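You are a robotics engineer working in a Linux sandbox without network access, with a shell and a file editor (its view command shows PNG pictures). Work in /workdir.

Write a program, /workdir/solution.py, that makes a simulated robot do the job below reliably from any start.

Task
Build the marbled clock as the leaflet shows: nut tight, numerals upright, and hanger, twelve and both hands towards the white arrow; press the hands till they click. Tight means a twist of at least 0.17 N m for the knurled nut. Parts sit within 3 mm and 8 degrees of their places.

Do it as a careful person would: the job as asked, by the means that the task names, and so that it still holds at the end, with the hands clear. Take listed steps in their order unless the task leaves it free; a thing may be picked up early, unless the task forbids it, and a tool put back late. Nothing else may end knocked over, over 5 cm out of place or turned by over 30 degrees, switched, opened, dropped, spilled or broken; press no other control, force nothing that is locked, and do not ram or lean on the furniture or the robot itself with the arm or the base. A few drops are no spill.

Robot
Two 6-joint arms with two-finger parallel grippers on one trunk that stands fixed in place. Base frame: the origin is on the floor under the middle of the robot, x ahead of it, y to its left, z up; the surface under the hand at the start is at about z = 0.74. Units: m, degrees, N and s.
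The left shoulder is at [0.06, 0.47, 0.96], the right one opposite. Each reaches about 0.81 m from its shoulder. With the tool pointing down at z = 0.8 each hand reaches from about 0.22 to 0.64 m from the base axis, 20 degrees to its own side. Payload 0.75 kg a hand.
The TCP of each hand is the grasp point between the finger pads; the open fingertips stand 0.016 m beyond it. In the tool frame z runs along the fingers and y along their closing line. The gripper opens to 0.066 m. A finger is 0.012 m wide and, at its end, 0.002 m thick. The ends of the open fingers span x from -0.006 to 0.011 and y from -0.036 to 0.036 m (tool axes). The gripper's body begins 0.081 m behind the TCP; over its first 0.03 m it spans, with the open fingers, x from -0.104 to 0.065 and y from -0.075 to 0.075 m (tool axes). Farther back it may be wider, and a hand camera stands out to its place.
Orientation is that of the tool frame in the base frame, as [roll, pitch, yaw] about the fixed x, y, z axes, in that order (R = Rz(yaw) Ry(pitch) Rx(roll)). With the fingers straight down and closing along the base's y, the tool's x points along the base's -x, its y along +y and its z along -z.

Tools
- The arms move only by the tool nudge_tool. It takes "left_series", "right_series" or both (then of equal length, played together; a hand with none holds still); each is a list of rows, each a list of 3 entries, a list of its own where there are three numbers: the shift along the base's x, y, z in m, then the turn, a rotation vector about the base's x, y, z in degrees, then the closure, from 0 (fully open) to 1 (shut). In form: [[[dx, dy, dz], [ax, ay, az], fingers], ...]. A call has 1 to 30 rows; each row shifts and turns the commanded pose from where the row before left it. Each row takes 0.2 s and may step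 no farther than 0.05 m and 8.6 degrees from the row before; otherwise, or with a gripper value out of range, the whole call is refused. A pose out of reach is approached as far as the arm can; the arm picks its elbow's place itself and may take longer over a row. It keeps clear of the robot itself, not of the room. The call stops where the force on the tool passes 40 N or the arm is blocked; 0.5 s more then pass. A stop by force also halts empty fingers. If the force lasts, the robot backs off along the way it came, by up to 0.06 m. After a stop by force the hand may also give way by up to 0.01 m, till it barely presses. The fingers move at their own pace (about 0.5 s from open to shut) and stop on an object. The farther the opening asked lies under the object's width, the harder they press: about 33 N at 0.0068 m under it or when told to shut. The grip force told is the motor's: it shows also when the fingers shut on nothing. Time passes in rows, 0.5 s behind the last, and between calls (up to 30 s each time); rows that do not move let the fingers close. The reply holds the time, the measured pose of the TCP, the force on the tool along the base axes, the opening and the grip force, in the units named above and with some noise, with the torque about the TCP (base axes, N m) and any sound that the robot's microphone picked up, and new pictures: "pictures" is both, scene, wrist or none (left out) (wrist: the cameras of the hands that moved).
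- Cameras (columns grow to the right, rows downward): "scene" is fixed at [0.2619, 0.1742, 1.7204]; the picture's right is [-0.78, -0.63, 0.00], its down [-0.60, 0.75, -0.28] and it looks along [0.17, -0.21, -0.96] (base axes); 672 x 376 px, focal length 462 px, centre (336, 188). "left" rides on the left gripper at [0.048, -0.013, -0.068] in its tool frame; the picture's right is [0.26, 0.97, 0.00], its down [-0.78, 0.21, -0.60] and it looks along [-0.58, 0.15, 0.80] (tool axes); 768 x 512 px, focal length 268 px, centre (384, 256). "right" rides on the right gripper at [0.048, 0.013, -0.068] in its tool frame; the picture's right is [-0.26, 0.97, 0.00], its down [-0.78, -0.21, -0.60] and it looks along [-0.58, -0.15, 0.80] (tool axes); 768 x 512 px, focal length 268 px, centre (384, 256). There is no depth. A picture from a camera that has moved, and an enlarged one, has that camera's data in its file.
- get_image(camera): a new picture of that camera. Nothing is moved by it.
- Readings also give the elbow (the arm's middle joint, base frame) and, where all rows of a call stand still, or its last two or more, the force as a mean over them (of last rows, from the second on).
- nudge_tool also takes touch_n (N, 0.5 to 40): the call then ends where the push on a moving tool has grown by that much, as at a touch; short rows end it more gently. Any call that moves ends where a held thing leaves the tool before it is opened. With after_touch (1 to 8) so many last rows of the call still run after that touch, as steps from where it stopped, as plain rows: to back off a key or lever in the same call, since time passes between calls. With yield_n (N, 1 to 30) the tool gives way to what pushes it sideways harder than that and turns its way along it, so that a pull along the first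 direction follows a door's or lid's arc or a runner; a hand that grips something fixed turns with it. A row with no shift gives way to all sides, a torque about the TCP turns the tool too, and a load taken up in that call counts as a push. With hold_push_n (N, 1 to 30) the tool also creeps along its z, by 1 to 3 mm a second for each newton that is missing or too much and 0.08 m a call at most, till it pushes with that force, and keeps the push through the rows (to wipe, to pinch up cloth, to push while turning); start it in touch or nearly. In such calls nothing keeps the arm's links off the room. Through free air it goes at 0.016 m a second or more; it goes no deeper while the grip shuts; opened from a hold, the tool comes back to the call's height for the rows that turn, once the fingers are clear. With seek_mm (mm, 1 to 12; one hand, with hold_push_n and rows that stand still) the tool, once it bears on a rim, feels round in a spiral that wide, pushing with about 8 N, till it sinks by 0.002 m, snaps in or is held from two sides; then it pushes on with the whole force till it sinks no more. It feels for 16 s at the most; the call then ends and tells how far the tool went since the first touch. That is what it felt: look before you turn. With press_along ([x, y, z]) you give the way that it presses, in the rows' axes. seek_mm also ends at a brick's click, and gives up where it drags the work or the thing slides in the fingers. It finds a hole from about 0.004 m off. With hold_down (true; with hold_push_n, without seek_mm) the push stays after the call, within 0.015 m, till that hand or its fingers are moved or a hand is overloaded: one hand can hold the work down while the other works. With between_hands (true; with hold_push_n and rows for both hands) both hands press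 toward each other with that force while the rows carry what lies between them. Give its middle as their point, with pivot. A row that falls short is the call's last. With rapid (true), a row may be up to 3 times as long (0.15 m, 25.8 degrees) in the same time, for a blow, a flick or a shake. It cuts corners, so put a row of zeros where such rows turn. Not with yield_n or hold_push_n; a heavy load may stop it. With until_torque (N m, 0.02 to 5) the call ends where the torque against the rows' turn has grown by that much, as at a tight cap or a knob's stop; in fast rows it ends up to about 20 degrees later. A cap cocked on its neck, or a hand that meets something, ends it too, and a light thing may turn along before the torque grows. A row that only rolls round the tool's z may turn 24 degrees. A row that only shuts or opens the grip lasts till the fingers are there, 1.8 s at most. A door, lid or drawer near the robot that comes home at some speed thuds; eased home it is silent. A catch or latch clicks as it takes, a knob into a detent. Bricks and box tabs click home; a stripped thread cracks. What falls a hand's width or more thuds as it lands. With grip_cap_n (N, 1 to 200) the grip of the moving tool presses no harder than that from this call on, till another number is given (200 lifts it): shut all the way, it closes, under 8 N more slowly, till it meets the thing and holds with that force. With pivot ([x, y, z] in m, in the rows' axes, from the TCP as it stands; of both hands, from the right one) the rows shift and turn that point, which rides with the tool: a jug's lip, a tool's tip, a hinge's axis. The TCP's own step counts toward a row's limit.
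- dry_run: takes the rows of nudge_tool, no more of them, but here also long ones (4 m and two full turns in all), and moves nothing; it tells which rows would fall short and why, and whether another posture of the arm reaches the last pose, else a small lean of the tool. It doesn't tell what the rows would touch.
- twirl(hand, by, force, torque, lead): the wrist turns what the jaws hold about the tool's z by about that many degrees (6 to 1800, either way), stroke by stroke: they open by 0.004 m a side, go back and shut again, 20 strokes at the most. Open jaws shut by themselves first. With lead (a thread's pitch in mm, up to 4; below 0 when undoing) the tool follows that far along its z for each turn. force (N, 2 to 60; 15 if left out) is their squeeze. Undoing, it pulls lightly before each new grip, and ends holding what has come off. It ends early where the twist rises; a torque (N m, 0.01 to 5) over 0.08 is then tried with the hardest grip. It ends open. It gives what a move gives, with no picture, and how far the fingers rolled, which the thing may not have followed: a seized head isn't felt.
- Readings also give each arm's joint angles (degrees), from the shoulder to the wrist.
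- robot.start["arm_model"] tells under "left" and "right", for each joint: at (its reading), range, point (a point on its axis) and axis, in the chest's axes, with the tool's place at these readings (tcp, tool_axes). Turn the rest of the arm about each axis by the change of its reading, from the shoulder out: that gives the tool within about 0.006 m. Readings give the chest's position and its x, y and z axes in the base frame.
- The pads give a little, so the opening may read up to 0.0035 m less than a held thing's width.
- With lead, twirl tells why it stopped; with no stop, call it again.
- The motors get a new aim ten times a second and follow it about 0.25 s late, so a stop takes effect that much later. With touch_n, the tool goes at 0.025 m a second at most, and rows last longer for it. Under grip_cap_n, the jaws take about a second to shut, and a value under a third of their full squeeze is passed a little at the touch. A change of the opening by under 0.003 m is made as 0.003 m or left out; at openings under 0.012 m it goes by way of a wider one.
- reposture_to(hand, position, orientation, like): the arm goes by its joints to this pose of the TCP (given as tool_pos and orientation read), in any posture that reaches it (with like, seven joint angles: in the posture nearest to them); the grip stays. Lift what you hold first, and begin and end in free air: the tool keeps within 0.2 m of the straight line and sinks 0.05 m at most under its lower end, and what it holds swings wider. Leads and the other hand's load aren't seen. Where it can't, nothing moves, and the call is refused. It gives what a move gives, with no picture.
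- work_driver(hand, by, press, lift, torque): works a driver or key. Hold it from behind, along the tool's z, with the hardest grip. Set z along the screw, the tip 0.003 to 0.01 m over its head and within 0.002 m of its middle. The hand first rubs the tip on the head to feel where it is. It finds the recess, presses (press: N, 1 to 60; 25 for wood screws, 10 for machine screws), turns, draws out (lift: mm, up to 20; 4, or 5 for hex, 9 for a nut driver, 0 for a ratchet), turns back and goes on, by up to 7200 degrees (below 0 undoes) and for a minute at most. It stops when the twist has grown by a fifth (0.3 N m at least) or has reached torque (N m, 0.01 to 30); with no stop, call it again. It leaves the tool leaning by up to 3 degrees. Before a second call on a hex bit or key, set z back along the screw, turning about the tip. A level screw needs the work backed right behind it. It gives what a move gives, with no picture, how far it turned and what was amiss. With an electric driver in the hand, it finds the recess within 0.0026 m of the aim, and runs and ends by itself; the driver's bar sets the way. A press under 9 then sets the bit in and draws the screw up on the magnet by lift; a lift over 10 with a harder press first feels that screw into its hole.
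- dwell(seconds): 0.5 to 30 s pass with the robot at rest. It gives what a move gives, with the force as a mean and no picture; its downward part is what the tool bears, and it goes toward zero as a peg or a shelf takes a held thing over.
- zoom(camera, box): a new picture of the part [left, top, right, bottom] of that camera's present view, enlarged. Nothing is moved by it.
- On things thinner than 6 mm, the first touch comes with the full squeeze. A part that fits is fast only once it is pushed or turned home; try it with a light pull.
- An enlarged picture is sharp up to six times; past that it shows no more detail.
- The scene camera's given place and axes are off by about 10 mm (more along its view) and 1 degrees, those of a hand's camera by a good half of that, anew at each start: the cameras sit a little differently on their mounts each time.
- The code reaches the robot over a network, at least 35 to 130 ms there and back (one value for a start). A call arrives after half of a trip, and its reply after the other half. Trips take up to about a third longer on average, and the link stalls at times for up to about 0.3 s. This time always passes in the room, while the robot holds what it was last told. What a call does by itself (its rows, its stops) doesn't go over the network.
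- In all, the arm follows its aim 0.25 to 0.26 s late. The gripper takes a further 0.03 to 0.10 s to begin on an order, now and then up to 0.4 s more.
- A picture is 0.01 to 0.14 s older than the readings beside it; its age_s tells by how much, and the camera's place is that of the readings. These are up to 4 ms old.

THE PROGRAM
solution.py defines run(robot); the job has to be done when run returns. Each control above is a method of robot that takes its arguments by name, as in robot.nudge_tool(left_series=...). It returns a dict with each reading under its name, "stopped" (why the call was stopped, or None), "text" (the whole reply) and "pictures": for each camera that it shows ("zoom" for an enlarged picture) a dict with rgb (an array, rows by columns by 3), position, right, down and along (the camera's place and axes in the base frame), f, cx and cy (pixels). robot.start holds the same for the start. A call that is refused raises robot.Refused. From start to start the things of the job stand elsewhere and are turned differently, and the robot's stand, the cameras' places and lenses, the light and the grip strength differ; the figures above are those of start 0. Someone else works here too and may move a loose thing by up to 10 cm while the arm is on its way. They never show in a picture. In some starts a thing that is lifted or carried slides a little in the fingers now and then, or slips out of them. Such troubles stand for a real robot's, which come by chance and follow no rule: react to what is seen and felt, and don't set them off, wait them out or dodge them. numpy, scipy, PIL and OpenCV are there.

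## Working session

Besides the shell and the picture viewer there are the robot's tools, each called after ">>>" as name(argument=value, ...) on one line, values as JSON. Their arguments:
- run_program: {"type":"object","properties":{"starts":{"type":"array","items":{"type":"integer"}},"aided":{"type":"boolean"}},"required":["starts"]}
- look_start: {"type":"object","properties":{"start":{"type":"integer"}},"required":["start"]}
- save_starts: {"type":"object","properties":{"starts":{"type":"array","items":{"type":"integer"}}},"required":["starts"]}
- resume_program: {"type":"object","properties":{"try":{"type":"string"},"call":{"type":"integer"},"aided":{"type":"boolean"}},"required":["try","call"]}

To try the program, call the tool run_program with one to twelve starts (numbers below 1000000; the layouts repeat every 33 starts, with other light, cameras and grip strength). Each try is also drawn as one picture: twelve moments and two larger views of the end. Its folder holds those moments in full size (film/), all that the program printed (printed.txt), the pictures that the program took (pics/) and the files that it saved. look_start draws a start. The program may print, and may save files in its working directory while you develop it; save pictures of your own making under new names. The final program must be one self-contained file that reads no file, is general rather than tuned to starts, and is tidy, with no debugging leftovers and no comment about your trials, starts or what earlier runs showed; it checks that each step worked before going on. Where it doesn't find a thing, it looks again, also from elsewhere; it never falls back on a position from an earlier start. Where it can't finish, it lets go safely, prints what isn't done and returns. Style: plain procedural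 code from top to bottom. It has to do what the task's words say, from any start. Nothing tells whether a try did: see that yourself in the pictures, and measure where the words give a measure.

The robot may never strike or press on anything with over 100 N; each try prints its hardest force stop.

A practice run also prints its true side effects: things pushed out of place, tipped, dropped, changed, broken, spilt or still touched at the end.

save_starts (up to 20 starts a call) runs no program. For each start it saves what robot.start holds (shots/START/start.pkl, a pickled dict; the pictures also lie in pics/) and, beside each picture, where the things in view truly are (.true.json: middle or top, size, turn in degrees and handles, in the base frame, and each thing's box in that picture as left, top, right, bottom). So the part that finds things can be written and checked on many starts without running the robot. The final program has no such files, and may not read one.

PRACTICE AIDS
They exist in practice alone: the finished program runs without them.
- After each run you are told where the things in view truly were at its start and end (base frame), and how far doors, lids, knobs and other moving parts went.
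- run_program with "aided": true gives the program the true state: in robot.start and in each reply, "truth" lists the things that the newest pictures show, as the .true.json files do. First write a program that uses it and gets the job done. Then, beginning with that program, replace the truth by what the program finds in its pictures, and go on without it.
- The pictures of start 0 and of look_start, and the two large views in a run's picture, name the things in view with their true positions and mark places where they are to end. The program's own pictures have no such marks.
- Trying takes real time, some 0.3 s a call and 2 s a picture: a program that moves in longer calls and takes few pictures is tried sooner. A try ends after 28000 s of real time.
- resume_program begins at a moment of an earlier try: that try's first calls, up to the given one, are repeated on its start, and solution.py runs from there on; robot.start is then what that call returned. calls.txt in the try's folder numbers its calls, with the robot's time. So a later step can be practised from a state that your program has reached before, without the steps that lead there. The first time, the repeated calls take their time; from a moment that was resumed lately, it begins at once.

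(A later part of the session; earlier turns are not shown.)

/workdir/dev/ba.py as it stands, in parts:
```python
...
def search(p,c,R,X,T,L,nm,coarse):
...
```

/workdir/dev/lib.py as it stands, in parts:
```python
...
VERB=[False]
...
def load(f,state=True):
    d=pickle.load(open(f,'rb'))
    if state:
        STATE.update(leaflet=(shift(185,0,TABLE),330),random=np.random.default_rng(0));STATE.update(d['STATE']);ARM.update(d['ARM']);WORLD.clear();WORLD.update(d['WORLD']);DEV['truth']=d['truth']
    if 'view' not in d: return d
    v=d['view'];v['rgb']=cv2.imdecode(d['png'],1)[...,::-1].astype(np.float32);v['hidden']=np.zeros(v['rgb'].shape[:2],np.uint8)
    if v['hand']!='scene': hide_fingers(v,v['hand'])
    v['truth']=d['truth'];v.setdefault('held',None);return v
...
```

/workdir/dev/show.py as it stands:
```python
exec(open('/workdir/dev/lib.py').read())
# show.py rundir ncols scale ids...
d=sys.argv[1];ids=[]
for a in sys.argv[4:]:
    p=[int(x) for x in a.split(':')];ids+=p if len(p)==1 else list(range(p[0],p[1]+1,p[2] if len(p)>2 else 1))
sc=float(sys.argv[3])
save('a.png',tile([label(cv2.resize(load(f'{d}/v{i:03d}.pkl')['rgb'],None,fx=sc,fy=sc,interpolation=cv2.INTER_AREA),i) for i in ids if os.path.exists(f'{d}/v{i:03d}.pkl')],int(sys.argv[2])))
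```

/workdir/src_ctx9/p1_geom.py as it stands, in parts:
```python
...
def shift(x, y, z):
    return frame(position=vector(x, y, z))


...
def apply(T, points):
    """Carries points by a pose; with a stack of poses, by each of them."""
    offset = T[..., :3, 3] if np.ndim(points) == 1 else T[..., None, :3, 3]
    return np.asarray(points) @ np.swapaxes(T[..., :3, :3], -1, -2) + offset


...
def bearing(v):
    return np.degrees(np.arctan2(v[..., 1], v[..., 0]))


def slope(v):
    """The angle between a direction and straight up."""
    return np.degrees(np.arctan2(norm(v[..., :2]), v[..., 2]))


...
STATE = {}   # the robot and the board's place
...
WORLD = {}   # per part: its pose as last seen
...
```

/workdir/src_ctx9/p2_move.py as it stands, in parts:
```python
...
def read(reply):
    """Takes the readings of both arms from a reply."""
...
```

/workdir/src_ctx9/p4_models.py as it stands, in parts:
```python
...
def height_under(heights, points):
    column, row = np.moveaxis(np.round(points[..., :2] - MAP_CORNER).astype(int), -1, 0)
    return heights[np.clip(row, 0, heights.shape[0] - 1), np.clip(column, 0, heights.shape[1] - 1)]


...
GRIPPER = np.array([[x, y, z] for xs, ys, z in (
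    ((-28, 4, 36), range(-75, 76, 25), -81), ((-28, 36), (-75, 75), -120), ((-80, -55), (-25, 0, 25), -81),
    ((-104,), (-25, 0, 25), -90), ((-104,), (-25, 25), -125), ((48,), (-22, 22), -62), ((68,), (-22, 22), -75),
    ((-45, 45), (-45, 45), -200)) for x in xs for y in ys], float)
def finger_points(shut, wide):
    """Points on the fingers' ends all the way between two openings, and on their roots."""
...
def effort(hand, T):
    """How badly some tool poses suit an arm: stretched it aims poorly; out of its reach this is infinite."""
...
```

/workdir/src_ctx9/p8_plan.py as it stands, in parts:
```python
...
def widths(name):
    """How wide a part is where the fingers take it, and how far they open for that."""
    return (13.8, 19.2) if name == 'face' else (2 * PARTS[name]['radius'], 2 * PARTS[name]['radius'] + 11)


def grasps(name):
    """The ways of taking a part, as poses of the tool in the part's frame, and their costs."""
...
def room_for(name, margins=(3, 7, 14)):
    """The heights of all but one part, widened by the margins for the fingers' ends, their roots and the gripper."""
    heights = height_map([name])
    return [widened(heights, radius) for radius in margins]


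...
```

```bash
cd /workdir && cat src/p1_geom.py src/p2_move.py src/p4_models.py
```

```text
"""Builds the marbled clock with two arms.

Lengths are in mm and angles in degrees. Poses are 4 x 4 matrices in the board's frame: the origin
lies under the shaft, x points the way of the white arrow, and z is the height over the floor.
"""
import itertools
import re

import cv2
import numpy as np
from scipy import ndimage
from scipy.spatial.transform import Rotation
import pickle, time  #DEV


# ---------------------------------------------------------------- geometry

def frame(rotation=np.eye(3), position=(0, 0, 0)):
    T = np.zeros(np.broadcast_shapes(np.shape(rotation)[:-2], np.shape(position)[:-1]) + (4, 4))
    T[..., :3, :3], T[..., :3, 3], T[..., 3, 3] = rotation, position, 1
    return T


def vector(*parts):
    return np.stack(np.broadcast_arrays(*parts), -1).astype(float)


def shift(x, y, z):
    return frame(position=vector(x, y, z))


def turn(axis, angle):
    """The pose turned by an angle about axis 0 (x), 1 (y) or 2 (z)."""
    c, s = np.cos(np.radians(angle)), np.sin(np.radians(angle))
    i, j = (axis + 1) % 3, (axis + 2) % 3
    T = np.zeros(np.shape(angle) + (4, 4))
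    T[..., i, i], T[..., i, j], T[..., j, i], T[..., j, j] = c, -s, s, c
    T[..., axis, axis] = T[..., 3, 3] = 1
    return T


def twist(v):
    """The pose given by a shift v[:3] and a rotation vector v[3:]."""
    return frame(cv2.Rodrigues(np.radians(v[3:6], dtype=float))[0], v[:3])


def untwist(T):
    return np.r_[T[:3, 3], Rotation.from_matrix(T[:3, :3]).as_rotvec(degrees=True)]


def inverse(T):
    return np.linalg.inv(T)


def apply(T, points):
    """Carries points by a pose; with a stack of poses, by each of them."""
    offset = T[..., :3, 3] if np.ndim(points) == 1 else T[..., None, :3, 3]
    return np.asarray(points) @ np.swapaxes(T[..., :3, :3], -1, -2) + offset


def raised(T, height):
    return shift(0, 0, height) @ T


def wrap(angle):
    return (angle + 180) % 360 - 180


def bearing(v):
    return np.degrees(np.arctan2(v[..., 1], v[..., 0]))


def slope(v):
    """The angle between a direction and straight up."""
    return np.degrees(np.arctan2(norm(v[..., :2]), v[..., 2]))


def norm(v):
    return np.linalg.norm(v, axis=-1)


def ring(radius, z, count=24, x=0.0, y=0.0):
    a = np.arange(count) * 2 * np.pi / count
    return np.c_[x + radius * np.cos(a), y + radius * np.sin(a), np.full(count, float(z))]


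def rectangle(x0, x1, y0, y1, z):
    return np.array([[x0, y0, z], [x1, y0, z], [x1, y1, z], [x0, y1, z]], float)


# ---------------------------------------------------------------- the arms

SIDE = {'right': 1.0, 'left': -1.0}
OTHER = {'right': 'left', 'left': 'right'}
SHOULDER = {'right': np.array([60.0, -470.0, 960.0]), 'left': np.array([60.0, 470.0, 960.0])}
UPPER_ARM, FOREARM, HAND, KNEE = 305.85, 300.0, 199.7, 11.227
JOINT_LOW = np.array([-170, -100, 22, -165, 12, -169])
JOINT_HIGH = np.array([170, 70, 160, 165, 121, 169])
WIDEST = 66.0

STATE = {}   # the robot and the board's place
ARM = {}     # per arm: readings, command, calibration
WORLD = {}   # per part: its pose as last seen


def arccos(x):
    return np.degrees(np.arccos(np.clip(x, -1, 1)))


def forward(hand, q):
    """The tool's pose in the base frame as the motors read it."""
    s, q = SIDE[hand], np.moveaxis(q, -1, 0)
    waist = turn(2, s * q[0])
    fore = waist @ turn(1, q[1] + q[2] - 90)
    T = fore @ turn(0, s * q[3]) @ turn(1, q[4]) @ turn(0, s * q[5]) @ turn(1, 90)
    upper = (waist @ turn(1, q[1] + KNEE))[..., :3, 2]
    T[..., :3, 3] = SHOULDER[hand] + UPPER_ARM * upper + FOREARM * fore[..., :3, 0] + HAND * T[..., :3, 2]
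    return T


def backward(hand, T):
    """The joint angles for a tool pose in the base frame; out of reach, the arm is stretched."""
    s = SIDE[hand]
    wrist = T[..., :3, 3] - HAND * T[..., :3, 2] - SHOULDER[hand]
    d = norm(wrist)
    bend = arccos((d * d - UPPER_ARM ** 2 - FOREARM ** 2) / (2 * UPPER_ARM * FOREARM))
    rise = arccos((d * d + UPPER_ARM ** 2 - FOREARM ** 2) / (2 * UPPER_ARM * d))
    q1, q2 = slope(wrist) - rise - KNEE, bend + KNEE
    M = turn(1, 90 - q1 - q2) @ turn(2, -bearing(wrist)) @ T @ turn(1, -90)
    return vector(s * bearing(wrist), q1, q2, s * bearing(vector(-M[..., 2, 0], M[..., 1, 0])),
                  arccos(M[..., 0, 0]), s * bearing(M[..., 0, [2, 1]]))


def arm_errors(hand, x):
    """Splits an arm's calibration into the stand's pose, the joints' offsets and the tool's offset."""
    stand = shift(*SHOULDER[hand]) @ twist(x[:6]) @ shift(*-SHOULDER[hand])
    return STATE['board_from_base'] @ stand, x[6:12], twist(x[12:18] + x[18:24])


def tool_at(hand, q, x=None):
    """Where the tool truly is, in the board's frame, when the motors read q."""
    stand, offsets, tool = arm_errors(hand, ARM[hand]['x'] if x is None else x)
    return stand @ forward(hand, q + offsets) @ tool


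def joints_for(hand, T):
    """What the motors read when the tool truly is at T."""
    stand, offsets, tool = ARM[hand]['errors']
    return backward(hand, inverse(stand) @ T @ inverse(tool)) - offsets


def tool(hand):
    return tool_at(hand, ARM[hand]['q'])


TIP = np.array([3.5, 0.0, 16.0])   # the middle of the fingertips' edge in the tool's frame


def pinch(point, heading, lean):
    """The tool's pose with its fingertips at a point.

    The camera's side faces the heading, and the fingers lean that way; at a lean of 30 degrees the
    camera is straight over the fingertips.
    """
    return frame(position=point) @ turn(2, heading) @ turn(1, -lean) @ turn(0, 180) @ shift(*-TIP)


def fingertips(T):
    return apply(T, TIP)


def finger_hull(opening, side, length=22.0):
    """The corners of the end of one finger in the tool's frame."""
    return np.array([[x, side * (opening / 2 + y), 16 - d] for d in (0, length)
                     for x in (-1.5 - 0.344 * d, 8.43 + 0.196 * d)
                     for y in (-0.07 + 0.091 * d, 1.59 + 0.449 * d)])


FINGER_ROOT = np.array([[x, y, z] for z, xs, ys in ((-18, (-13, 15), (5, 17)), (-27, (-18, 18), (7, 33)),
                                                    (-65, (-28, 25), (8, 60))) for x in xs for y in ys], float)


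# ---------------------------------------------------------------- moving

# A joint stays put until its command has moved through this much slack, either way.
SLACK = np.array([0.18, 0.72, 0.35, 0.07, 0.1, 0.18])
SAG = np.array([0.0, -1.1, -0.4, 0.0, -0.3, 0.0])
TRAVEL_HEIGHT = 842.0


def listen(reply):
    """Notes a click of the part that is being handled."""
    if re.search('heard:.*(snap|click)', reply['text']):
        STATE['clicked'].add(STATE['handling'])
        note('HEARD', STATE['handling'], reply['text'][-200:].split('\n')[-1], 'left_tool_pos' in reply or 'right_tool_pos' in reply)  #DEV


def read(reply):
    """Takes the readings of both arms from a reply."""
    listen(reply)
    for hand, arm in ARM.items():
        if hand + '_tool_pos' not in reply:
            continue
        rotation = Rotation.from_euler('xyz', reply[hand + '_orientation'], degrees=True).as_matrix()
        arm['read'] = frame(rotation, np.array(reply[hand + '_tool_pos']) * 1000)
        arm['q'], arm['link'] = backward(hand, arm['read']), None
        arm['opening'] = reply[hand + '_opening'] * 1000
        arm['squeeze'] = reply[hand + '_grip_force']
        arm['force'] = np.array(reply[hand + '_wrist_force'])
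    STATE['time'] = reply['time']  #DEV
    return reply


def rows_to(hand, goal):
    """The rows of nudge_tool that lead the joints' command to a goal; what rounding leaves over is carried on."""
    arm = ARM[hand]
    for count in itertools.count(1):
        poses = [forward(hand, q) for q in np.linspace(arm['command'], goal, count + 1)]
        if all(norm(step[:3]) < 45 and norm(step[3:]) < 8.3
               for step in (untwist(inverse(A) @ B) for A, B in zip(poses, poses[1:]))):
            break
    rows = []
    for T in poses[1:]:
        step = np.round(T[:3, 3] - arm['sent'][:3, 3], 1)
        rotation = np.round(untwist(T @ inverse(arm['sent']))[3:], 2)
        arm['sent'] = frame(twist(np.r_[0, 0, 0, rotation])[:3, :3] @ arm['sent'][:3, :3], arm['sent'][:3, 3] + step)
        rows.append([list(step / 1000), list(rotation), float(1 - arm['asked'] / WIDEST)])
    arm['slack'] = np.clip(arm['slack'] + goal - arm['command'], -SLACK, SLACK)
    arm['command'] = goal
    return rows


def assume_command(hand, command, in_step):
    arm = ARM[hand]
    arm['command'], arm['sent'], arm['in_step'] = command, forward(hand, command), in_step


def send(hand, commands, free=True, **options):
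    """Leads the joints' command through a list of values. A free move ends with nothing in the tool's way."""
    arm = ARM[hand]
    rows = [row for goal in commands for row in rows_to(hand, np.clip(goal, JOINT_LOW, JOINT_HIGH))]
    for first in range(0, len(rows), 30):
        reply = read(STATE['robot'].nudge_tool(**{hand + '_series': rows[first:first + 30]}, **options))
        trace('send', hand, reply, len(rows), options)  #DEV
        if reply['stopped']:
            assume_command(hand, arm['q'] + arm['lag'] + arm['slack'], False)
            return reply
    behind = arm['command'] - arm['slack'] - arm['q'] - arm['lag']
    if free and abs(behind).max() < 3:
        arm['lag'] += 0.7 * behind
    elif free:
        note('BEHIND', hand, behind, arm['q'])  #DEV
        arm['in_step'] = False
    return reply


def commands_along(hand, path):
    """The commands that make the joints follow a path, with their slack taken up ahead of each move."""
    arm = ARM[hand]
    slack, last, commands = arm['slack'], arm['command'] - arm['lag'] - arm['slack'], []
    for q in path:
        step = q - last
        moving = abs(step) > 0.02
        slack = np.where(moving, np.sign(step) * SLACK, slack)
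        last = np.where(moving, q, last)
        commands.append(last + arm['lag'] + slack)
    return commands


def line(hand, A, B, step):
    """The joint angles along the straight line from tool pose A to B, without A itself."""
    a, b = fingertips(A), fingertips(B)
    rotation = untwist(inverse(A) @ B)[3:]
    count = int(max(1, np.ceil(norm(b - a) / step), np.ceil(norm(rotation) / min(step, 8))))
    path = []
    for t in np.arange(1, count + 1) / count:
        R = (A @ twist(np.r_[0, 0, 0, rotation * t]))[:3, :3]
        path.append(joints_for(hand, frame(R, a + (b - a) * t - R @ TIP)))
    return path


def aim(hand):
    """The pose that the tool would have if nothing were in its way."""
    arm = ARM[hand]
    return tool_at(hand, arm['command'] - arm['lag'] - arm['slack'])


def glide(hand, T, step=8.0, free=True, **options):
    """Moves straight to T by so many mm a row."""
    return send(hand, commands_along(hand, line(hand, aim(hand), T, step)), free, **options)


def set_posture(hand, q):
    """Goes to the joint angles q in free air and makes the command known again."""
    arm = ARM[hand]
    T = forward(hand, q + SAG)
    orientation = Rotation.from_matrix(T[:3, :3]).as_euler('xyz', degrees=True)
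    try:
        reply = read(STATE['robot'].reposture_to(hand=hand, position=list(T[:3, 3] / 1000),
                                                 orientation=list(orientation), like=list(np.insert(q + SAG, 2, 0))))
    except STATE['robot'].Refused:
        note('REFUSED', hand, q)  #DEV
        return
    trace('posture', hand, reply)  #DEV
    assume_command(hand, q + SAG, True)
    arm['lag'] = SAG.copy()
    arm['slack'] = np.clip(q - arm['q'], -SLACK, SLACK)


def at_height(T, height):
    return raised(T, max(0.0, height - fingertips(T)[2]))


def off_leaflet(T):
    """The tool's pose drawn back as far as the gripper needs to pass the leaflet."""
    foot, half = STATE['leaflet']
    x, y, z = apply(inverse(foot) @ T, GRIPPER).T
    return shift(-((x + 12 - LEAFLET_LEAN * z) * (abs(y) < half + 20) * (z < 280)).max(initial=0), 0, 0) @ T


def travel(hand, T, height=TRAVEL_HEIGHT):
    """Goes up, over everything on the table and straight down to T."""
    arm = ARM[hand]
    here = aim(hand)
    if norm(untwist(inverse(here) @ T)[3:]) < 12 and norm((fingertips(here) - fingertips(T))[:2]) < 10:
        return glide(hand, T, 15)
    over_here, over_there = at_height(here, height), at_height(T, height)
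    path = line(hand, here, over_here, 20)
    if not arm['in_step']:
        send(hand, commands_along(hand, path))
        set_posture(hand, path[-1])
        path = path[-1:]
    start, goal = path[-1], joints_for(hand, over_there)
    path.append(start)
    count = int(np.ceil(abs((goal - start) / [4, 4, 5, 8, 8, 8]).max())) + 1
    for q in np.linspace(start, goal, count + 1)[1:]:
        between = tool_at(hand, q)
        clear = off_leaflet(at_height(between, height - 1))
        path.append(q if np.allclose(clear, between) else joints_for(hand, clear))
    if fingertips(T)[2] < height:
        path += [goal] + line(hand, over_there, T, 12)
    else:
        path[-1] = goal
    return send(hand, commands_along(hand, path))


def set_opening(hand, opening, free=True, **options):
    """Opens or shuts the fingers where the tool stands."""
    ARM[hand]['asked'] = opening
    return send(hand, [ARM[hand]['command']], free, **options)


def miss(hand, T, q=None):
    """How far the held part, or else the fingertips, are from where they would be with the tool at T."""
    arm = ARM[hand]
    point = arm['grip'][:3, 3] if arm['holds'] else TIP
    return apply(T, point) - apply(tool_at(hand, arm['q'] if q is None else q), point)


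def wrist_bend(hand, way):
    """How the wrist's first two joints must bend to take the held part, or the fingertips, so far sideways."""
    q, T = ARM[hand]['q'], tool(hand)
    levers = np.array([-miss(hand, T, q + 0.1 * e)[:2] for e in np.eye(6)[3:5]]) / 0.1
    return np.r_[0, 0, 0, np.linalg.solve(levers @ levers.T + 0.05 * np.eye(2), levers @ way[:2]), 0]


def trim(hand, T, tolerance):
    """Takes out what the tool misses T by sideways, by bending the wrist, which has the least slack."""
    arm = ARM[hand]
    for _ in range(4):
        if norm(miss(hand, T)[:2]) > tolerance:
            q = arm['command'] - arm['lag'] - arm['slack'] + wrist_bend(hand, miss(hand, T))
            send(hand, commands_along(hand, [q]))


def park(hand):
    """Swings an arm out to its own side, high over the table."""
    arm = ARM[hand]
    if arm['parked']:
        return
    q = np.array([-5.0, -9.0, 108.0, 0.0, 75.0, np.clip(arm['q'][5], -150, 150)])
    travel(hand, tool_at(hand, q), max(TRAVEL_HEIGHT + 40, min(fingertips(tool(hand))[2], 950)))
    arm['parked'] = True


def use(hand):
    """Clears the table for one arm."""
    park(OTHER[hand])
    ARM[hand]['parked'] = False


STIFFNESS = np.array([43, 265, 227, 10.4, 37, 10.4])   # of the joints, in N m a radian


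def yield_for(hand, point, force):
    """How far the joints' command must lead them for a point of the tool to push with a force."""
    q = ARM[hand]['q']
    here = apply(tool_at(hand, q), point)
    levers = np.array([apply(tool_at(hand, q + 0.1 * e), point) - here for e in np.eye(6)]) / np.radians(0.1) / 1000
    return np.degrees(levers @ force / STIFFNESS)


# ---------------------------------------------------------------- the parts, and what stands in the way

def prism(corners, low, high):
    """A convex body whose outline is mirrored about its x axis."""
    return np.array([[x, side * y, z] for z in (low, high) for x, y in corners for side in (1, -1)], float)


def drum(radius, low, high, count=48, x=0.0, y=0.0):
    return np.vstack([ring(radius, low, count, x, y), ring(radius, high, count, x, y)])


def part(kind, colour, radius, half, bodies, holes=()):
    """A part's origin is the middle of what the fingers take: so wide in radius and so high in half."""
    core = np.array([14.0 if kind == 'plate' else 0, 0, 0])
    skin = np.vstack([body.mean(0) + (body[::max(1, len(body) // 12)] - body.mean(0)) * share
                      for body in (bodies[:1] if kind == 'peg' else bodies) for share in (0.4, 0.85)])
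    return {'kind': kind, 'colour': colour, 'radius': radius, 'half': half, 'bodies': bodies, 'holes': holes,
            'core': core, 'skin': skin}


def peg(colour):
    head = np.vstack([drum(10.5, -4.5, 3.7), ring(9.7, 4.5, 48)])
    stem = np.vstack([prism([(-4, 4), (4, 4)], -10, -4.5), rectangle(-2.5, 2.5, -2.5, 2.5, -11.5)])
    return part('peg', colour, 10.5, 4.5, [head, stem])


def pointer(colour, half, blade, holes):
    tail = [(-16, 3), (-5, 3)]
    return part('pointer', colour, 8.5, half,
                [drum(8.5, -half, half), prism(tail, -half, 2 - half), prism(blade, -half, 2 - half)], holes)


PARTS = {
    'hanger': part('plate', 'steel', 13, 1, [prism([(-13, 9), (-9, 13), (26, 13), (41, 7)], -1, 1)],
                   [(0, 4.6), (33, 3.2)]),
    'washer': part('ring', 'red', 15, 1.5, [drum(15, -1.5, 1.5)], [(0, 4.3)]),
    'nut': part('ring', 'brass', 12.3, 4.5, [drum(12.5, -4.5, 4.5, 12)], [(0, 4.2)]),
    'twelve': peg('red'), 'three': peg('yellow'), 'six': peg('green'), 'nine': peg('orange'),
    'hour': pointer('black', 4, [(5, 3.5), (28, 5), (40, 0)], [(0, 2.7)]),
    'minute': pointer('white', 5.5, [(5, 2.45), (40.6, 3.5), (58, 0)], []),
    'face': part('face', 'blue', FACE_RADIUS, 4, [drum(FACE_RADIUS, -FACE_THICKNESS, 0)]),
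}
PEGS = {'twelve': 0, 'three': -90, 'six': 180, 'nine': 90}   # the bearings of their sockets

FIXTURES = (
    [rectangle(-160, 160, -300, 300, BOARD), rectangle(-45, 45, -45, 45, 765), rectangle(-28, 28, -28, 28, 769),
     ring(4, 794), ring(2.6, SHAFT_TOP), rectangle(6, 34, -284, -123, 762), ring(37, 782, 24, 0, 205),
     rectangle(85, 125, -142, -128, 760), rectangle(98, 112, -207, -193, 760),
     rectangle(-145, 105, -560, -335, 790), rectangle(138, 450, -600, -338, 826), rectangle(-300, 400, 325, 640, 810)]
    + [ring(8, POST_TOP, 12, x, y) for x in (-46.5, 46.5) for y in (-46.5, 46.5)])
MAP_CORNER = np.array([-450, -650])
LEAFLET_LEAN = 0.36


def bodies_at(name, T):
    return [apply(T, body) for body in PARTS[name]['bodies']]


def height_map(without=()):
    """The height of whatever stands on the table, mm by mm."""
    heights = np.full((1300, 1000), TABLE, np.float32)
    bodies = FIXTURES + [body for name, T in WORLD.items() if name not in without for body in bodies_at(name, T)]
    foot, half = STATE['leaflet']
    bodies += [apply(foot, rectangle(LEAFLET_LEAN * h, 250, -half, half, h + 5)) for h in range(0, 265, 5)]
    for body in sorted(bodies, key=lambda body: body[:, 2].max()):
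        paint(heights, body[:, :2] - MAP_CORNER, body[:, 2].max())
    return heights


def widened(heights, radius):
    return cv2.dilate(heights, cv2.getStructuringElement(cv2.MORPH_ELLIPSE, (2 * radius + 1, 2 * radius + 1)))


def height_under(heights, points):
    column, row = np.moveaxis(np.round(points[..., :2] - MAP_CORNER).astype(int), -1, 0)
    return heights[np.clip(row, 0, heights.shape[0] - 1), np.clip(column, 0, heights.shape[1] - 1)]


# ---------------------------------------------------------------- choosing poses of the tool

# Points on the gripper's body: its rail, the block on its back, the camera and the wrist.
GRIPPER = np.array([[x, y, z] for xs, ys, z in (
    ((-28, 4, 36), range(-75, 76, 25), -81), ((-28, 36), (-75, 75), -120), ((-80, -55), (-25, 0, 25), -81),
    ((-104,), (-25, 0, 25), -90), ((-104,), (-25, 25), -125), ((48,), (-22, 22), -62), ((68,), (-22, 22), -75),
    ((-45, 45), (-45, 45), -200)) for x in xs for y in ys], float)


def finger_points(shut, wide):
    """Points on the fingers' ends all the way between two openings, and on their roots."""
    ends = [[x, side * y, 16 - d] for d in (0, 3, 7, 12, 18, 26) for side in (1, -1)
            for x in np.linspace(-1.5 - 0.344 * d, 8.43 + 0.196 * d, 3)
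            for y in (shut / 2 + 1, wide / 2 + 1.59 + 0.449 * d)]
    roots = [(np.minimum(FINGER_ROOT, 42) + [0, wide / 2, 0]) * [1, side, 1] for side in (1, -1)]
    return np.array(ends), np.vstack(roots)


def effort(hand, T):
    """How badly some tool poses suit an arm: stretched it aims poorly; out of its reach this is infinite."""
    q = joints_for(hand, T)
    margin = np.minimum(q - JOINT_LOW, JOINT_HIGH - q)[..., [0, 3, 4, 5]].min(-1)
    elbow = q[..., 2] + min(0, ARM[hand]['x'][8])
    corners = apply(forward(hand, q), np.vstack([GRIPPER, TIP]))
    off_stand = np.maximum(corners[..., 0] - 192, corners[..., 2] - 851).min(-1) > 0
    off_shoulder = norm(corners[..., :2] - SHOULDER[hand][:2]).min(-1) > 190
    cost = (np.maximum(70 - elbow, 0) / 22) ** 2 + (np.maximum(14 - margin, 0) / 10) ** 2
    cost += np.maximum(q[..., 1] - 65, 0) ** 2 / 3
    within = (margin > 3) & (elbow > 30) & (q[..., 2] < 150) & (q[..., 1] > -95) & (q[..., 1] < 69)
    return np.where(within & off_stand & off_shoulder, cost, np.inf)


def viewpoints(point, height, sideways=(0,), hands=tuple(SIDE), heading=None):
    """An arm and its poses, side by side with the fingertips at a height, for looking down at a point."""
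    headings, leans = (a.ravel() for a in np.meshgrid(np.arange(0, 360, 10.0), (20, 30, 40, 50)))
    back = (height - 690) * (0.31 + (leans - 30) / 64)
    T = np.array([shift(*point[:2], height) @ turn(2, headings) @ pinch(vector(-back, y, 0), 0, leans)
                  for y in sideways])
    clear = (apply(T, GRIPPER)[..., 2] - height_under(height_map(), apply(T, GRIPPER))).min(-1) > 30
    choices = []
    for hand in hands:
        cost = np.where(clear, effort(hand, T), np.inf).max(0) + ((leans - 30) / 15) ** 2 + 0.7 * ARM[hand]['parked']
        if heading is None:
            cost += abs(joints_for(hand, T[0]) - ARM[hand]['q']).max(-1) / 150
        else:
            cost += abs(wrap(headings - heading)) / 30
        choices.append((cost.min(), hand, T[:, cost.argmin()]))
    cost, hand, poses = min(choices, key=lambda choice: choice[0])
    return hand, list(poses) if np.isfinite(cost) else []


def calibrate_arm(hand):
    """Finds the camera's seat on the hand, then the arm's errors from a few views of the board."""
    use(hand)
    side = SIDE[hand]

    def visit(x, y, height, heading):
        for T in viewpoints((x, y * side), height, hands=[hand], heading=heading * side)[1]:
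            travel(hand, T)

    for place in ((-50, -100, 900, 0), (100, -100, 880, 40), (-60, -230, 880, -40), (100, 60, 880, 0)):
        visit(*place)
        if calibrate_mount(hand):
            break
    fitted = 0
    for place in 2 * ((-20, -60, 990, 0), (0, -80, 980, 45), (0, -40, 900, 90), (30, 0, 860, -20), (0, 0, 960, -30)):
        visit(*place)
        view = snap(hand)
        if calibrate(view):
            fitted += 1
            if fitted == 1:
                balance_colours(view)
        if fitted == 4:
            return True
    return False


def zoom_on(hand, points):
    """An enlarged picture of some points, as the hand's camera sees them now."""
    pixels = project(dict(ARM[hand]['lens'], camera=tool(hand) @ ARM[hand]['mount']), points)
    low, high = pixels.min(0), pixels.max(0)
    k = np.clip(((high - low) / [3, 2]).max() * 1.25 + 6, 43, 255)
    middle = np.clip((low + high) / 2, [1.5 * k, k], [768 - 1.5 * k, 512 - k])
    return snap(hand, [int(v) for v in np.r_[middle - [1.5 * k, k], middle + [1.5 * k, k]]])
```

```bash
cd /workdir && python3 dev/show.py runs/046_start112 3 0.6 127 129 130 131 133 134 135 136 149
```

```text
(no output)
```

View /workdir/pics/a.png

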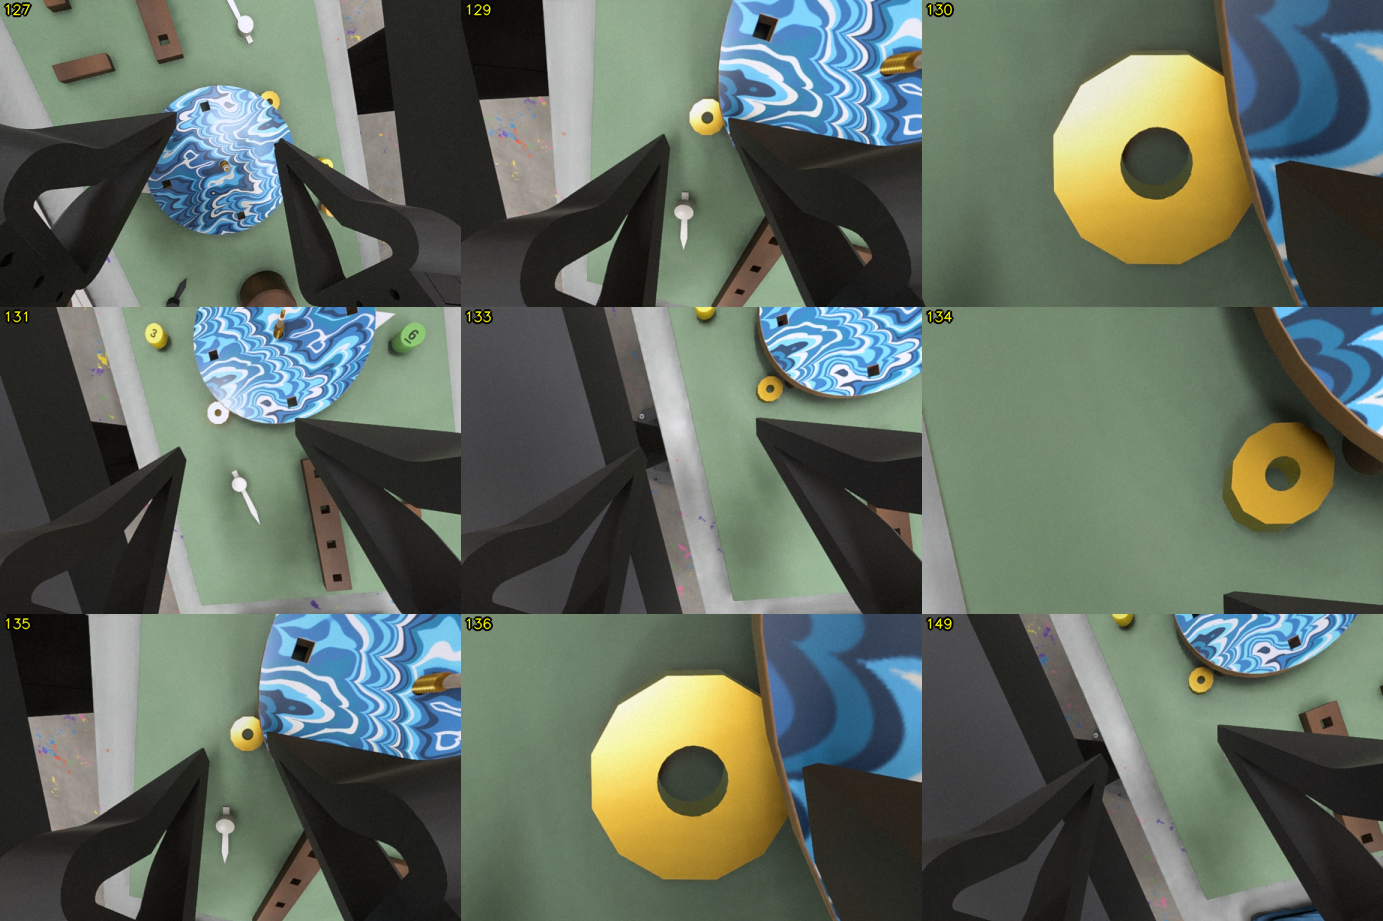

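```bash
cd /workdir && cat src/p7_find.py; cat dev/t_loops.py; cat dev/layouts.py
```

```text
# ---------------------------------------------------------------- finding the parts on the table

TINTS = {'yellow': -88, 'orange': -73, 'brass': -84}
TWINS = {'three': 'nine', 'nine': 'three'}
SURVEYS = (([(x, y) for y in (-160, 130) for x in (-110, 110)[::1 if y < 0 else -1]], 940, 0),
           ([(x, y) for x in (-130, 20, 170) for y in (-250, -90, 70, 230)], 880, 60),
           ([(x, y) for x in (150, 0, -150) for y in (200, 0, -200)], 900, -70))


def tint_doubt(name, colours):
    """How far the hue of some pixels is from that of a part which has others of like colour."""
    if PARTS[name]['colour'] not in TINTS:
        return 0.0
    return abs(bearing(np.median(vector(*chroma(colours)), axis=0)) - TINTS[PARTS[name]['colour']]) / 15


def spots_in(view, name):
    """Places where a view of the table has a patch of a part's colour, each with a doubt that it is that part."""
    part = PARTS[name]
    if name == 'face':
        mask = marbled(view)
    else:
        mask = (colour_mask(view, name) > 0.7) & ~covered(view)
    depth = cv2.distanceTransform(mask.astype(np.uint8), cv2.DIST_L2, 3)
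    labels, count = ndimage.label(~grown(~grown(mask, 2), 2) if part['kind'] == 'pointer' else depth > 1.2)
    spots = []
    for k, box in enumerate(ndimage.find_objects(labels)):
        rows, columns = np.nonzero(labels[box] == k + 1)
        rows, columns = rows + box[0].start, columns + box[1].start
        if depth[rows, columns].max() < 3:
            continue
        x, y, _ = on_level(view, [columns.mean(), rows.mean()], BOARD)
        on_face = STATE['face_on'] and np.hypot(x, y) < FACE_RADIUS + 10
        level = 786 if name == 'face' or on_face else 757 if abs(x) < 165 and abs(y) < 305 else 747
        points = on_level(view, np.c_[columns, rows], level)
        middle = points[depth[rows, columns].argmax()] if part['kind'] == 'pointer' else points.mean(0)
        size = sorted(cv2.minAreaRect(np.float32(points[:, :2]))[1], reverse=True)
        doubt = abs(np.log((np.array(size) + 1) / (np.ptp(np.vstack(part['bodies']), axis=0)[:2] + 1))) @ [3, 1.5]
        doubt += tint_doubt(name, view['rgb'][rows, columns]) + (abs(middle[:2]).max() < 45 or on_face)
        doubt += max(-185 - middle[0], middle[0] - 235, abs(middle[1]) - 305, 0) / 10
        spots.append((doubt, middle))
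    return spots


def place_leaflet(views):
    """Finds the line on which the leaflet's slanting front stands, and where along it the leaflet is."""
    edges = [np.minimum(norm(vector(*np.gradient(blur(view['rgb'].mean(-1), 1)))), 5) - 2.5 for view in views]

    def evidence(feet, ys):
        pixels = [project(view, apply(feet, vector(0, ys, 0))) for view in views]
        seen = [sample(view['hidden'], p, 1) == 0 for view, p in zip(views, pixels)]
        return sum(sample(np.float32(image), p) * s for image, p, s in zip(edges, pixels, seen)) / (sum(seen) + 0.1)

    feet = (shift(np.arange(175, 250, 1.0), 0, TABLE)[:, None] @ turn(2, np.arange(-10, 10.1, 0.5))).reshape(-1, 4, 4)
    scores = evidence(feet, np.arange(-110, 111, 3)).mean(1)
    foot = feet[scores.argmax()]
    along = evidence(foot @ shift(np.arange(-5, 4), 0, 0), np.arange(-370, 371)).max(0)
    middle = np.convolve(along, np.ones(421), 'valid').argmax() - 160
    note('leaflet', untwist(foot @ shift(-3, middle, 0)), scores.max(), 0)  #DEV
    if scores.max() > 1.2:
        STATE['leaflet'] = foot @ shift(-3, middle, 0), 222


def views_of(point, height, sideways=(0,), heading=None, radius=None):
    """Goes and looks at a point of the table; with a radius, the views are enlarged to so much about it."""
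    hand, poses = viewpoints(point, height, sideways, heading=heading)
    views = []
    for T in poses:
        use(hand)
        ARM[hand]['asked'] = WIDEST
        travel(hand, T)
        view = look(hand)
        views.append(view if radius is None else zoom_on(hand, point + ring(radius, 0)))
    return views


def inspect_face(around):
    """Looks at the face from near by and enters its pose."""
    for heading in (None, 90, -90):
        for view in views_of(around, 900, heading=heading):
            spots = [middle for doubt, middle in spots_in(view, 'face') if doubt < 2 and norm(middle - around) < 70]
            guess = shift(*(spots[0] if spots else around))
            for spread in ([15, 15, 15, 8, 8, 3], [3, 3, 3, 3, 3, 2]):
                guess = None if guess is None else fit_face(view, guess, spread, any_turn=True)
            if guess is not None:
                WORLD['face'] = guess @ turn(2, -90 * round(bearing(guess[:3, 0]) / 90))
                return


def inspect(name, around):
    """Looks closely at a place from two sides and enters the part there, or a missing one of like colour."""
    WORLD.pop(name, None)
    if name == 'face':
        return inspect_face(around)
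    DEV['tag'] = 'inspect_' + name  #DEV
    views = views_of(around, 850, (-50, 50), radius={'plate': 45, 'pointer': 55}.get(PARTS[name]['kind'], 28))
    if len(views) < 2:
        return
    alike = [other for other in PARTS if PARTS[other]['colour'] in TINTS and other not in WORLD]
    fits = []
    for other in alike if name in alike else [name]:
        T, score = search_part(other, views, around)
        colours = sample(views[0]['rgb'], project(views[0], apply(T, PARTS[other]['skin']))[None])[0]
        fits.append((score > 0, score - 0.1 * tint_doubt(other, colours), other, T))
    there, score, name, T = max(fits, key=lambda fit: fit[:2])
    if not there or any(norm(T[:3, 3] - known[:3, 3]) < 4 for other, known in WORLD.items() if other != 'face'):
        return
    if name in PEGS:
        T, match = read_numeral(name, views, T)
        if name in TWINS and read_numeral(TWINS[name], views, T)[1] > max(match + 0.1, 0.8):
            if TWINS[name] in WORLD:
                WORLD[name] = WORLD[TWINS[name]]
            name, T = TWINS[name], read_numeral(TWINS[name], views, T)[0]
    WORLD[name] = T


def find(names, near=None):
    """Looks for parts about a place, then all over the table, then again from other sides."""
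    for places, height, heading in (() if near is None else (([near], 920, None),)) + SURVEYS:
        DEV['tag'] = 'survey'  #DEV
        views = [view for place in places
                 for view in views_of(place, height, (0,) if len(places) > 1 else (-45, 45), heading)]
        if not WORLD:
            place_leaflet(views)
        for name in names:
            tried = []
            while name not in WORLD and len(tried) < 4:
                spots = [spot for view in views for spot in spots_in(view, name)
                         if spot[0] < (2.5 if len(places) == 1 else 4) and all(norm(spot[1] - p) > 20 for p in tried)]
                if not spots:
                    break
                tried.append(min(spots, key=lambda spot: spot[0])[1])
                note('try', name, tried[-1], min(spot[0] for spot in spots))  #DEV
                inspect(name, tried[-1])
        if all(name in WORLD for name in names):
            return True
    return False


def forget_moved(names):
    """Looks over the table and forgets those parts whose colour no longer shows where they were."""
    DEV['tag'] = 'moved'  #DEV
    views = [view for place in SURVEYS[0][0] for view in views_of(place, SURVEYS[0][1], heading=0)]
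    for name in set(names) & set(WORLD):
        skin = apply(WORLD[name], PARTS[name]['skin'])
        cover = [sample(np.float32(colour_mask(view, name) > 0.7), project(view, skin)[None]).mean() for view in views]
        note('cover', name, np.array(cover))  #DEV
        if max(cover) < 0.5:
            del WORLD[name]
exec(open('/workdir/dev/lib.py').read())
import collections
seed=int(sys.argv[1]);rng=np.random.default_rng(seed);N=int(sys.argv[2])
runs=sorted(glob.glob('/workdir/runs/04[345]_*/cp_found.pkl'))
R=[]
def note(*a): R.append(a)
def rest_on(n,T):
    h=height_map(WORLD);pts=np.vstack(bodies_at(n,T))
    return raised(T,-(pts[:,2]-height_under(h,pts)).min())
def random_pose(n):
    k=PARTS[n]['kind']
    att={'peg':[np.eye(4),turn(0,180),turn(1,90),turn(1,42)],'ring':[np.eye(4),turn(1,90)],'pointer':[np.eye(4),turn(0,180),turn(0,90),turn(0,-90),turn(1,8)@turn(0,90)],'plate':[np.eye(4),turn(0,180)]}[k]
    i=rng.integers(len(att));A=att[i]@(turn(2,rng.uniform(0,360)) if k=='peg' else np.eye(4))
    h=widened(height_map([n]),6)
    while True:
        x,y=rng.uniform(-180,215),rng.uniform(-290,290)
        T=shift(x,y,0)@turn(2,rng.uniform(0,360))@A
        g=height_under(h,np.vstack(bodies_at(n,T)))
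        if np.ptp(g)==0 and g.max()<=BOARD and norm(np.vstack(bodies_at(n,T))[:,:2]).min()>60: return rest_on(n,T),i
def go(n):
    out=''
    for k in range(8):
        true_roll=rng.uniform(0,360) if not turn_known(n,WORLD[n]) else 0
        h,G,true,S,on=plan(n,False,k/3)
        if h is None or under_face(n,WORLD[n]):
            h,G,way=plan_drag(n,k/3)
            if h is None: out+='x'; 
            else: out+='D';WORLD[n]=rest_on(n,shift(*way)@WORLD[n])
            if out.endswith('xxx'): return out,False
            continue
        ARM[h]['grip']=inverse(G)@turn(2,true_roll*true);seat,a=best_target(h,n,places(n));st,b=best_target(h,n,S,on)
        if true and a<b: return out+'P',True
        if b==np.inf:
            ARM[h]['grip']=inverse(G);st,b=best_target(h,n,S,on);out+='!'
            if b==np.inf: out+='b';continue
        out+='>' if true else '~'
        if toppling(n,st): st=shift(*st[:2,3],752+PARTS[n]['half'])@turn(2,bearing(st[:3,0]));out+='T'
        WORLD[n]=st
    return out,False
names=['hanger','washer','face','nut','twelve','three','six','nine','hour','minute']
for trial in range(N):
    f=runs[rng.integers(len(runs))];load(f)
    if len(WORLD)<10: continue
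    n=rng.choice(['hanger','washer','nut','nut','twelve','three','six','nine','hour','hour','minute','minute'])
    for m in names[:names.index(n)]: WORLD[m]=seats(m)[0]
    STATE['face_on']=names.index(n)>2
    if names.index(n)>3: WORLD['nut']=shift(0,0,786.5)
    WORLD[n],i=random_pose(n);p=WORLD[n][:3,3].copy()
    out,ok=go(n)
    print('OK  ' if ok else 'FAIL',n,i,p.round(),'board',inverse(STATE['board_from_base'])[:2,3].round(),out,flush=True)
import json
def layout(s):
    T={t['name']:t for c in ('scene','left','right') for t in json.load(open(f'/workdir/shots/{s%33}/pics/000_{c}.true.json'))['things']}
    for n,o in (('clock movement',(0,0)),('green lesson board',(0,0)),('clock hanger',(.105,-.135)),('rubber washer',(.105,-.2)),('marbled clock face',(0,.205))):
        if n in T: return T,[round((T[n]['centre'][i]-o[i])*1000) for i in (0,1)]
```

```bash
cd /workdir && cat > /tmp/d1.py <<'E'
exec(open('/workdir/dev/lib.py').read())
VERB[0]=True
for f,name in (('runs/046_start112/v131.pkl','nut'),('runs/046_start108/v100.pkl','nut')):
    load(f)
    if name not in WORLD:
        WORLD[name]=shift(-73.6,-50.5,756.5) if '112' in f else shift(192.8,-64.8,744.5)
    print(f, WORLD[name][:3,3], STATE['leaflet'][0][:3,3], STATE['leaflet'][1], {k:v[:3,3].round() for k,v in WORLD.items()})
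    G,pref=grasps(name)
    room=room_for(name)
    T=WORLD[name]@G
    ends,roots=finger_points(*widths(name))
    def gap(points,heights):
        X=apply(T,points);return (X[...,2]-height_under(heights,X)).min(-1)
    ok=(T[:,2,2]<-0.3)
    e,r,b=gap(ends,room[0]),gap(roots,room[1]),gap(GRIPPER,room[2])
    eff=np.minimum(effort('left',T),effort('right',T))
    print('down',ok.sum(),'ends',(ok&(e>0.2)).sum(),'roots',(ok&(r>3)).sum(),'body',(ok&(b>5)).sum(),'reach',(ok&np.isfinite(eff)).sum(),'ends&roots',(ok&(e>0.2)&(r>3)).sum(),'all geo',(ok&(e>0.2)&(r>3)&(b>5)).sum())
    for i in np.nonzero(ok&(e>0.2)&(r>3))[0][:30]: print(bearing(T[i,:3,0]).round(),(90-slope(T[i,:3,0])).round(),e[i].round(1),r[i].round(1),b[i].round(1),eff[i].round(1))
E
python3 /tmp/d1.py; python3 dev/show.py runs/046_start108 3 0.6 90 91 92 93 94 95
```

```text
runs/046_start112/v131.pkl [-73.6 -50.5 756.5] [216.88 -13.97 740.  ] 222 {'twelve': array([ 208., -271.,  744.]), 'six': array([117., -29., 764.]), 'minute': array([ -68., -136.,  757.]), 'hanger': array([ -0.,  -1., 770.]), 'washer': array([ -0.,  -0., 773.]), 'three': array([-121.,   46.,  764.]), 'nine': array([-120.,  105.,  764.]), 'hour': array([119., 165., 756.]), 'face': array([ -0.,  -1., 782.]), 'nut': array([-74., -50., 756.])}
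down 504 ends 0 roots 197 body 299 reach 369 ends&roots 0 all geo 0
runs/046_start108/v100.pkl [192.8 -64.8 744.5] [219.07 -39.12 740.  ] 222 {'twelve': array([ 86., 109., 764.]), 'six': array([ -53., -136.,  763.]), 'nine': array([200.,  20., 745.]), 'three': array([-150., -240.,  763.]), 'hour': array([-128.,  -53.,  756.]), 'hanger': array([  1.,   1., 770.]), 'washer': array([ -1.,  -0., 773.]), 'minute': array([-121.,   46.,  757.]), 'face': array([  1.,  -1., 782.]), 'nut': array([193., -65., 744.])}
down 504 ends 239 roots 105 body 48 reach 0 ends&roots 88 all geo 42
170.0 -55.0 1.3 3.4 -37.3 inf
180.0 -55.0 1.3 3.4 -37.3 inf
-170.0 -55.0 1.3 3.4 -7.7 inf
140.0 -45.0 1.2 8.6 11.5 inf
150.0 -45.0 1.2 8.6 -18.5 inf
160.0 -45.0 1.2 8.6 11.5 inf
170.0 -45.0 1.2 8.6 -18.5 inf
180.0 -45.0 1.2 8.6 11.5 inf
-170.0 -45.0 1.2 8.6 8.3 inf
-160.0 -45.0 1.2 8.6 3.5 inf
-150.0 -45.0 1.2 8.6 3.5 inf
-140.0 -45.0 1.2 8.6 3.5 inf
140.0 -35.0 1.2 13.3 29.6 inf
150.0 -35.0 1.2 13.3 29.6 inf
160.0 -35.0 1.2 13.3 29.6 inf
170.0 -35.0 1.2 13.3 29.6 inf
180.0 -35.0 1.2 13.3 29.6 inf
-170.0 -35.0 1.2 13.3 29.6 inf
-160.0 -35.0 1.2 13.3 21.6 inf
-150.0 -35.0 1.2 13.3 21.6 inf
-140.0 -35.0 1.2 13.3 21.6 inf
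-130.0 -35.0 1.2 11.6 21.6 inf
150.0 -25.0 1.2 16.4 14.8 inf
160.0 -25.0 1.2 17.3 9.8 inf
170.0 -25.0 1.2 17.3 14.8 inf
180.0 -25.0 1.2 24.2 19.8 inf
-170.0 -25.0 1.2 17.3 19.8 inf
-160.0 -25.0 1.2 17.3 14.8 inf
-150.0 -25.0 1.2 17.3 9.8 inf
-140.0 -25.0 1.2 16.4 14.8 inf
```

View /workdir/pics/a.png

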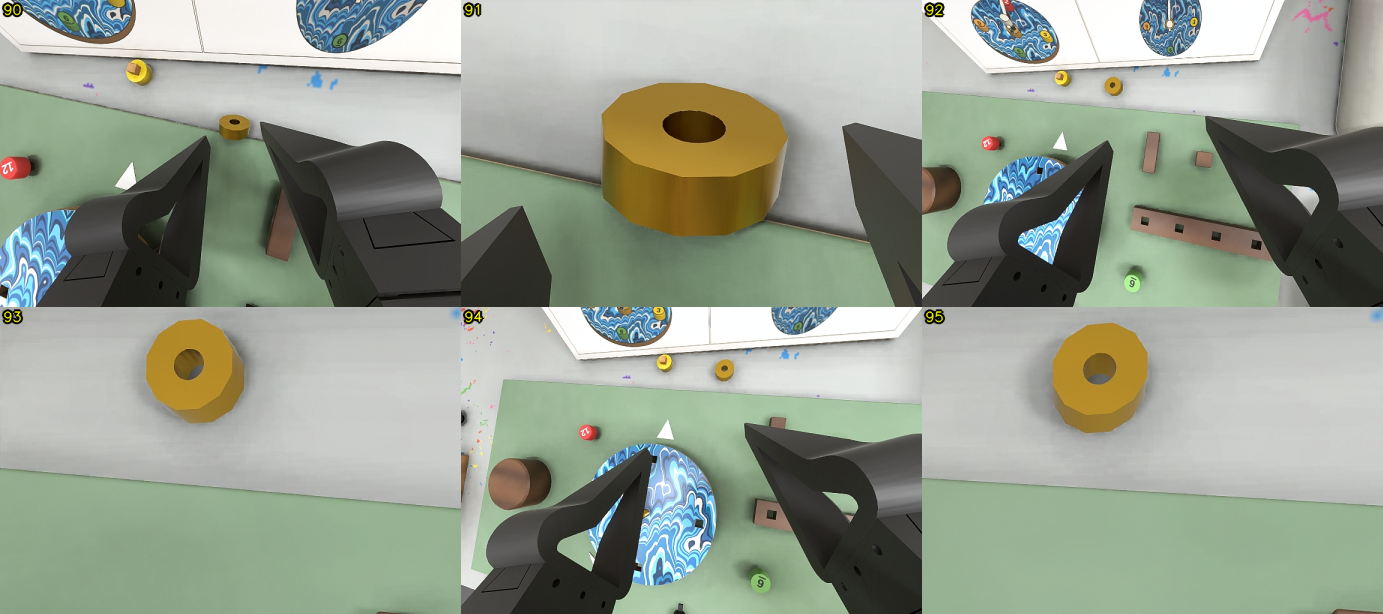

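```bash
cd /workdir && cat > dev/moved.py <<'E'
import glob,re,numpy as np,pickle,sys
seen=set()
for d in sorted(glob.glob('/workdir/runs/0[3-9]*_start*')):
    try: L=open(d+'/notes.txt').read().split('\n')
    except: continue
    last={};face=False;pend=None
    for l in L:
        w=l.split()
        if len(w)<3: continue
        if w[1]=='STEP' and w[2]=='face': face=True
        if w[1]=='search' and float(w[-1])>0.7:
            m=re.search(r'\[(.*?)\] tilt ([-\d.]+)',l);p=np.array(m.group(1).split(),float)
            if pend and pend[0]==w[2]:
                print(d.split('/')[-1],w[2],'face on' if face else '',None if pend[1] is None else pend[1].round(),'->',p.round(),'r',np.hypot(*p[:2]).round(),'tilt',m.group(2),'dist',None if pend[1] is None else np.hypot(*(p-pend[1])[:2]).round());pend=None
            last[w[2]]=p
        if w[1]=='again' and float(w[-1])+0.5*float(w[-2])<=0.6: pend=(w[2],last.get(w[2]))
E
python3 dev/moved.py; python3 - <<'E'
import pickle
s=pickle.load(open('/workdir/shots/0/start.pkl','rb'))
print([ (j['range']) for j in s['arm_model']['right']['joints']] if 'joints' in s['arm_model']['right'] else s['arm_model']['right'])
E
```

```text
031_start10 three  [ 58.   6. 764.] -> [ 49.  -7. 773.] r 49.0 tilt 23.44 dist 16.0
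031_start14 twelve  [ -6. -56. 764.] -> [ -69. -134.  762.] r 151.0 tilt 41.54 dist 100.0
038_start24 six face on [156. -80. 764.] -> [133. -22. 764.] r 135.0 tilt 0.01 dist 62.0
041_start22 twelve face on [-28. 109. 764.] -> [-42. 158. 764.] r 163.0 tilt 0.01 dist 51.0
041_start25 hour face on [-109. -199.  756.] -> [ -56. -258.  756.] r 264.0 tilt 0.01 dist 79.0
041_start29 twelve face on [-118.  165.  763.] -> [-83. 265. 757.] r 277.0 tilt 179.99 dist 105.0
041_start4 three face on [-120. -104.  764.] -> [-140. -176.  763.] r 225.0 tilt 89.98 dist 75.0
041_start6 hour face on [-127. -102.  756.] -> [ -64. -124.  756.] r 139.0 tilt 0.01 dist 67.0
042_start2 three face on [-119.  -48.  764.] -> [-130.   33.  762.] r 134.0 tilt 41.91 dist 81.0
043_start26 nut face on [ -44. -219.  757.] -> [-132. -223.  757.] r 259.0 tilt 0.0 dist 88.0
043_start9 minute  [ 78. -19. 757.] -> [ 67. -71. 758.] r 97.0 tilt 0.02 dist 53.0
044_start13 twelve face on [ 208. -271.  744.] -> [ 236. -317.  744.] r 395.0 tilt 180.0 dist 54.0
044_start15 nut  [-77. -12. 757.] -> [-88. -87. 757.] r 123.0 tilt 0.0 dist 75.0
045_start101 three  [ -6. -78. 764.] -> [-100.  -62.  763.] r 117.0 tilt 89.68 dist 95.0
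045_start103 three face on [ 173. -292.  752.] -> [ 199. -221.  751.] r 297.0 tilt 41.91 dist 76.0
045_start129 nut  [  21. -100.  757.] -> [110. -70. 757.] r 131.0 tilt 0.01 dist 94.0
045_start131 six face on [  99. -279.  764.] -> [  73. -206.  763.] r 219.0 tilt 89.97 dist 77.0
046_start110 nine  [ 19. -81. 764.] -> [-42. -67. 764.] r 80.0 tilt 0.0 dist 63.0
046_start112 nut face on [-120.  -77.  757.] -> [-74. -51. 757.] r 89.0 tilt 0.0 dist 53.0
046_start113 nut face on [ 177. -150.  744.] -> [ 215. -237.  745.] r 320.0 tilt 0.01 dist 95.0
{'at': [34.1, 7.62, 0.0, 84.14, 0.02, 89.43, 33.87], 'range': [[-175.0, 175.0], [-104.0, 70.0], [0.0, 0.0], [2.0, 178.0], [-175.0, 175.0], [-105.0, 126.0], [-175.0, 175.0]], 'point': [[0.06, -0.47, -0.048], [0.06, -0.47, 0.0], [0.06, -0.47, 0.0], [0.1418, -0.4146, 0.2894], [0.3074, -0.3025, 0.2833], [0.3901, -0.2465, 0.2802], [0.3883, -0.2476, 0.1755]], 'axis': [[0.0, 0.0, 1.0], [-0.5607, 0.828, 0.0], [0.0, 0.0, 0.0], [-0.5607, 0.828, 0.0], [0.8276, 0.5604, -0.0307], [-0.5607, 0.828, 0.0004], [-0.0175, -0.0113, -0.9998]], 'slides': [False, False, False, False, False, False, False], 'tcp': [0.3867, -0.2487, 0.0805], 'tool_axes': [[-0.9999, -0.0031, 0.0167], [-0.0033, 0.9999, -0.0113], [-0.0167, -0.0113, -0.9998]]}
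```

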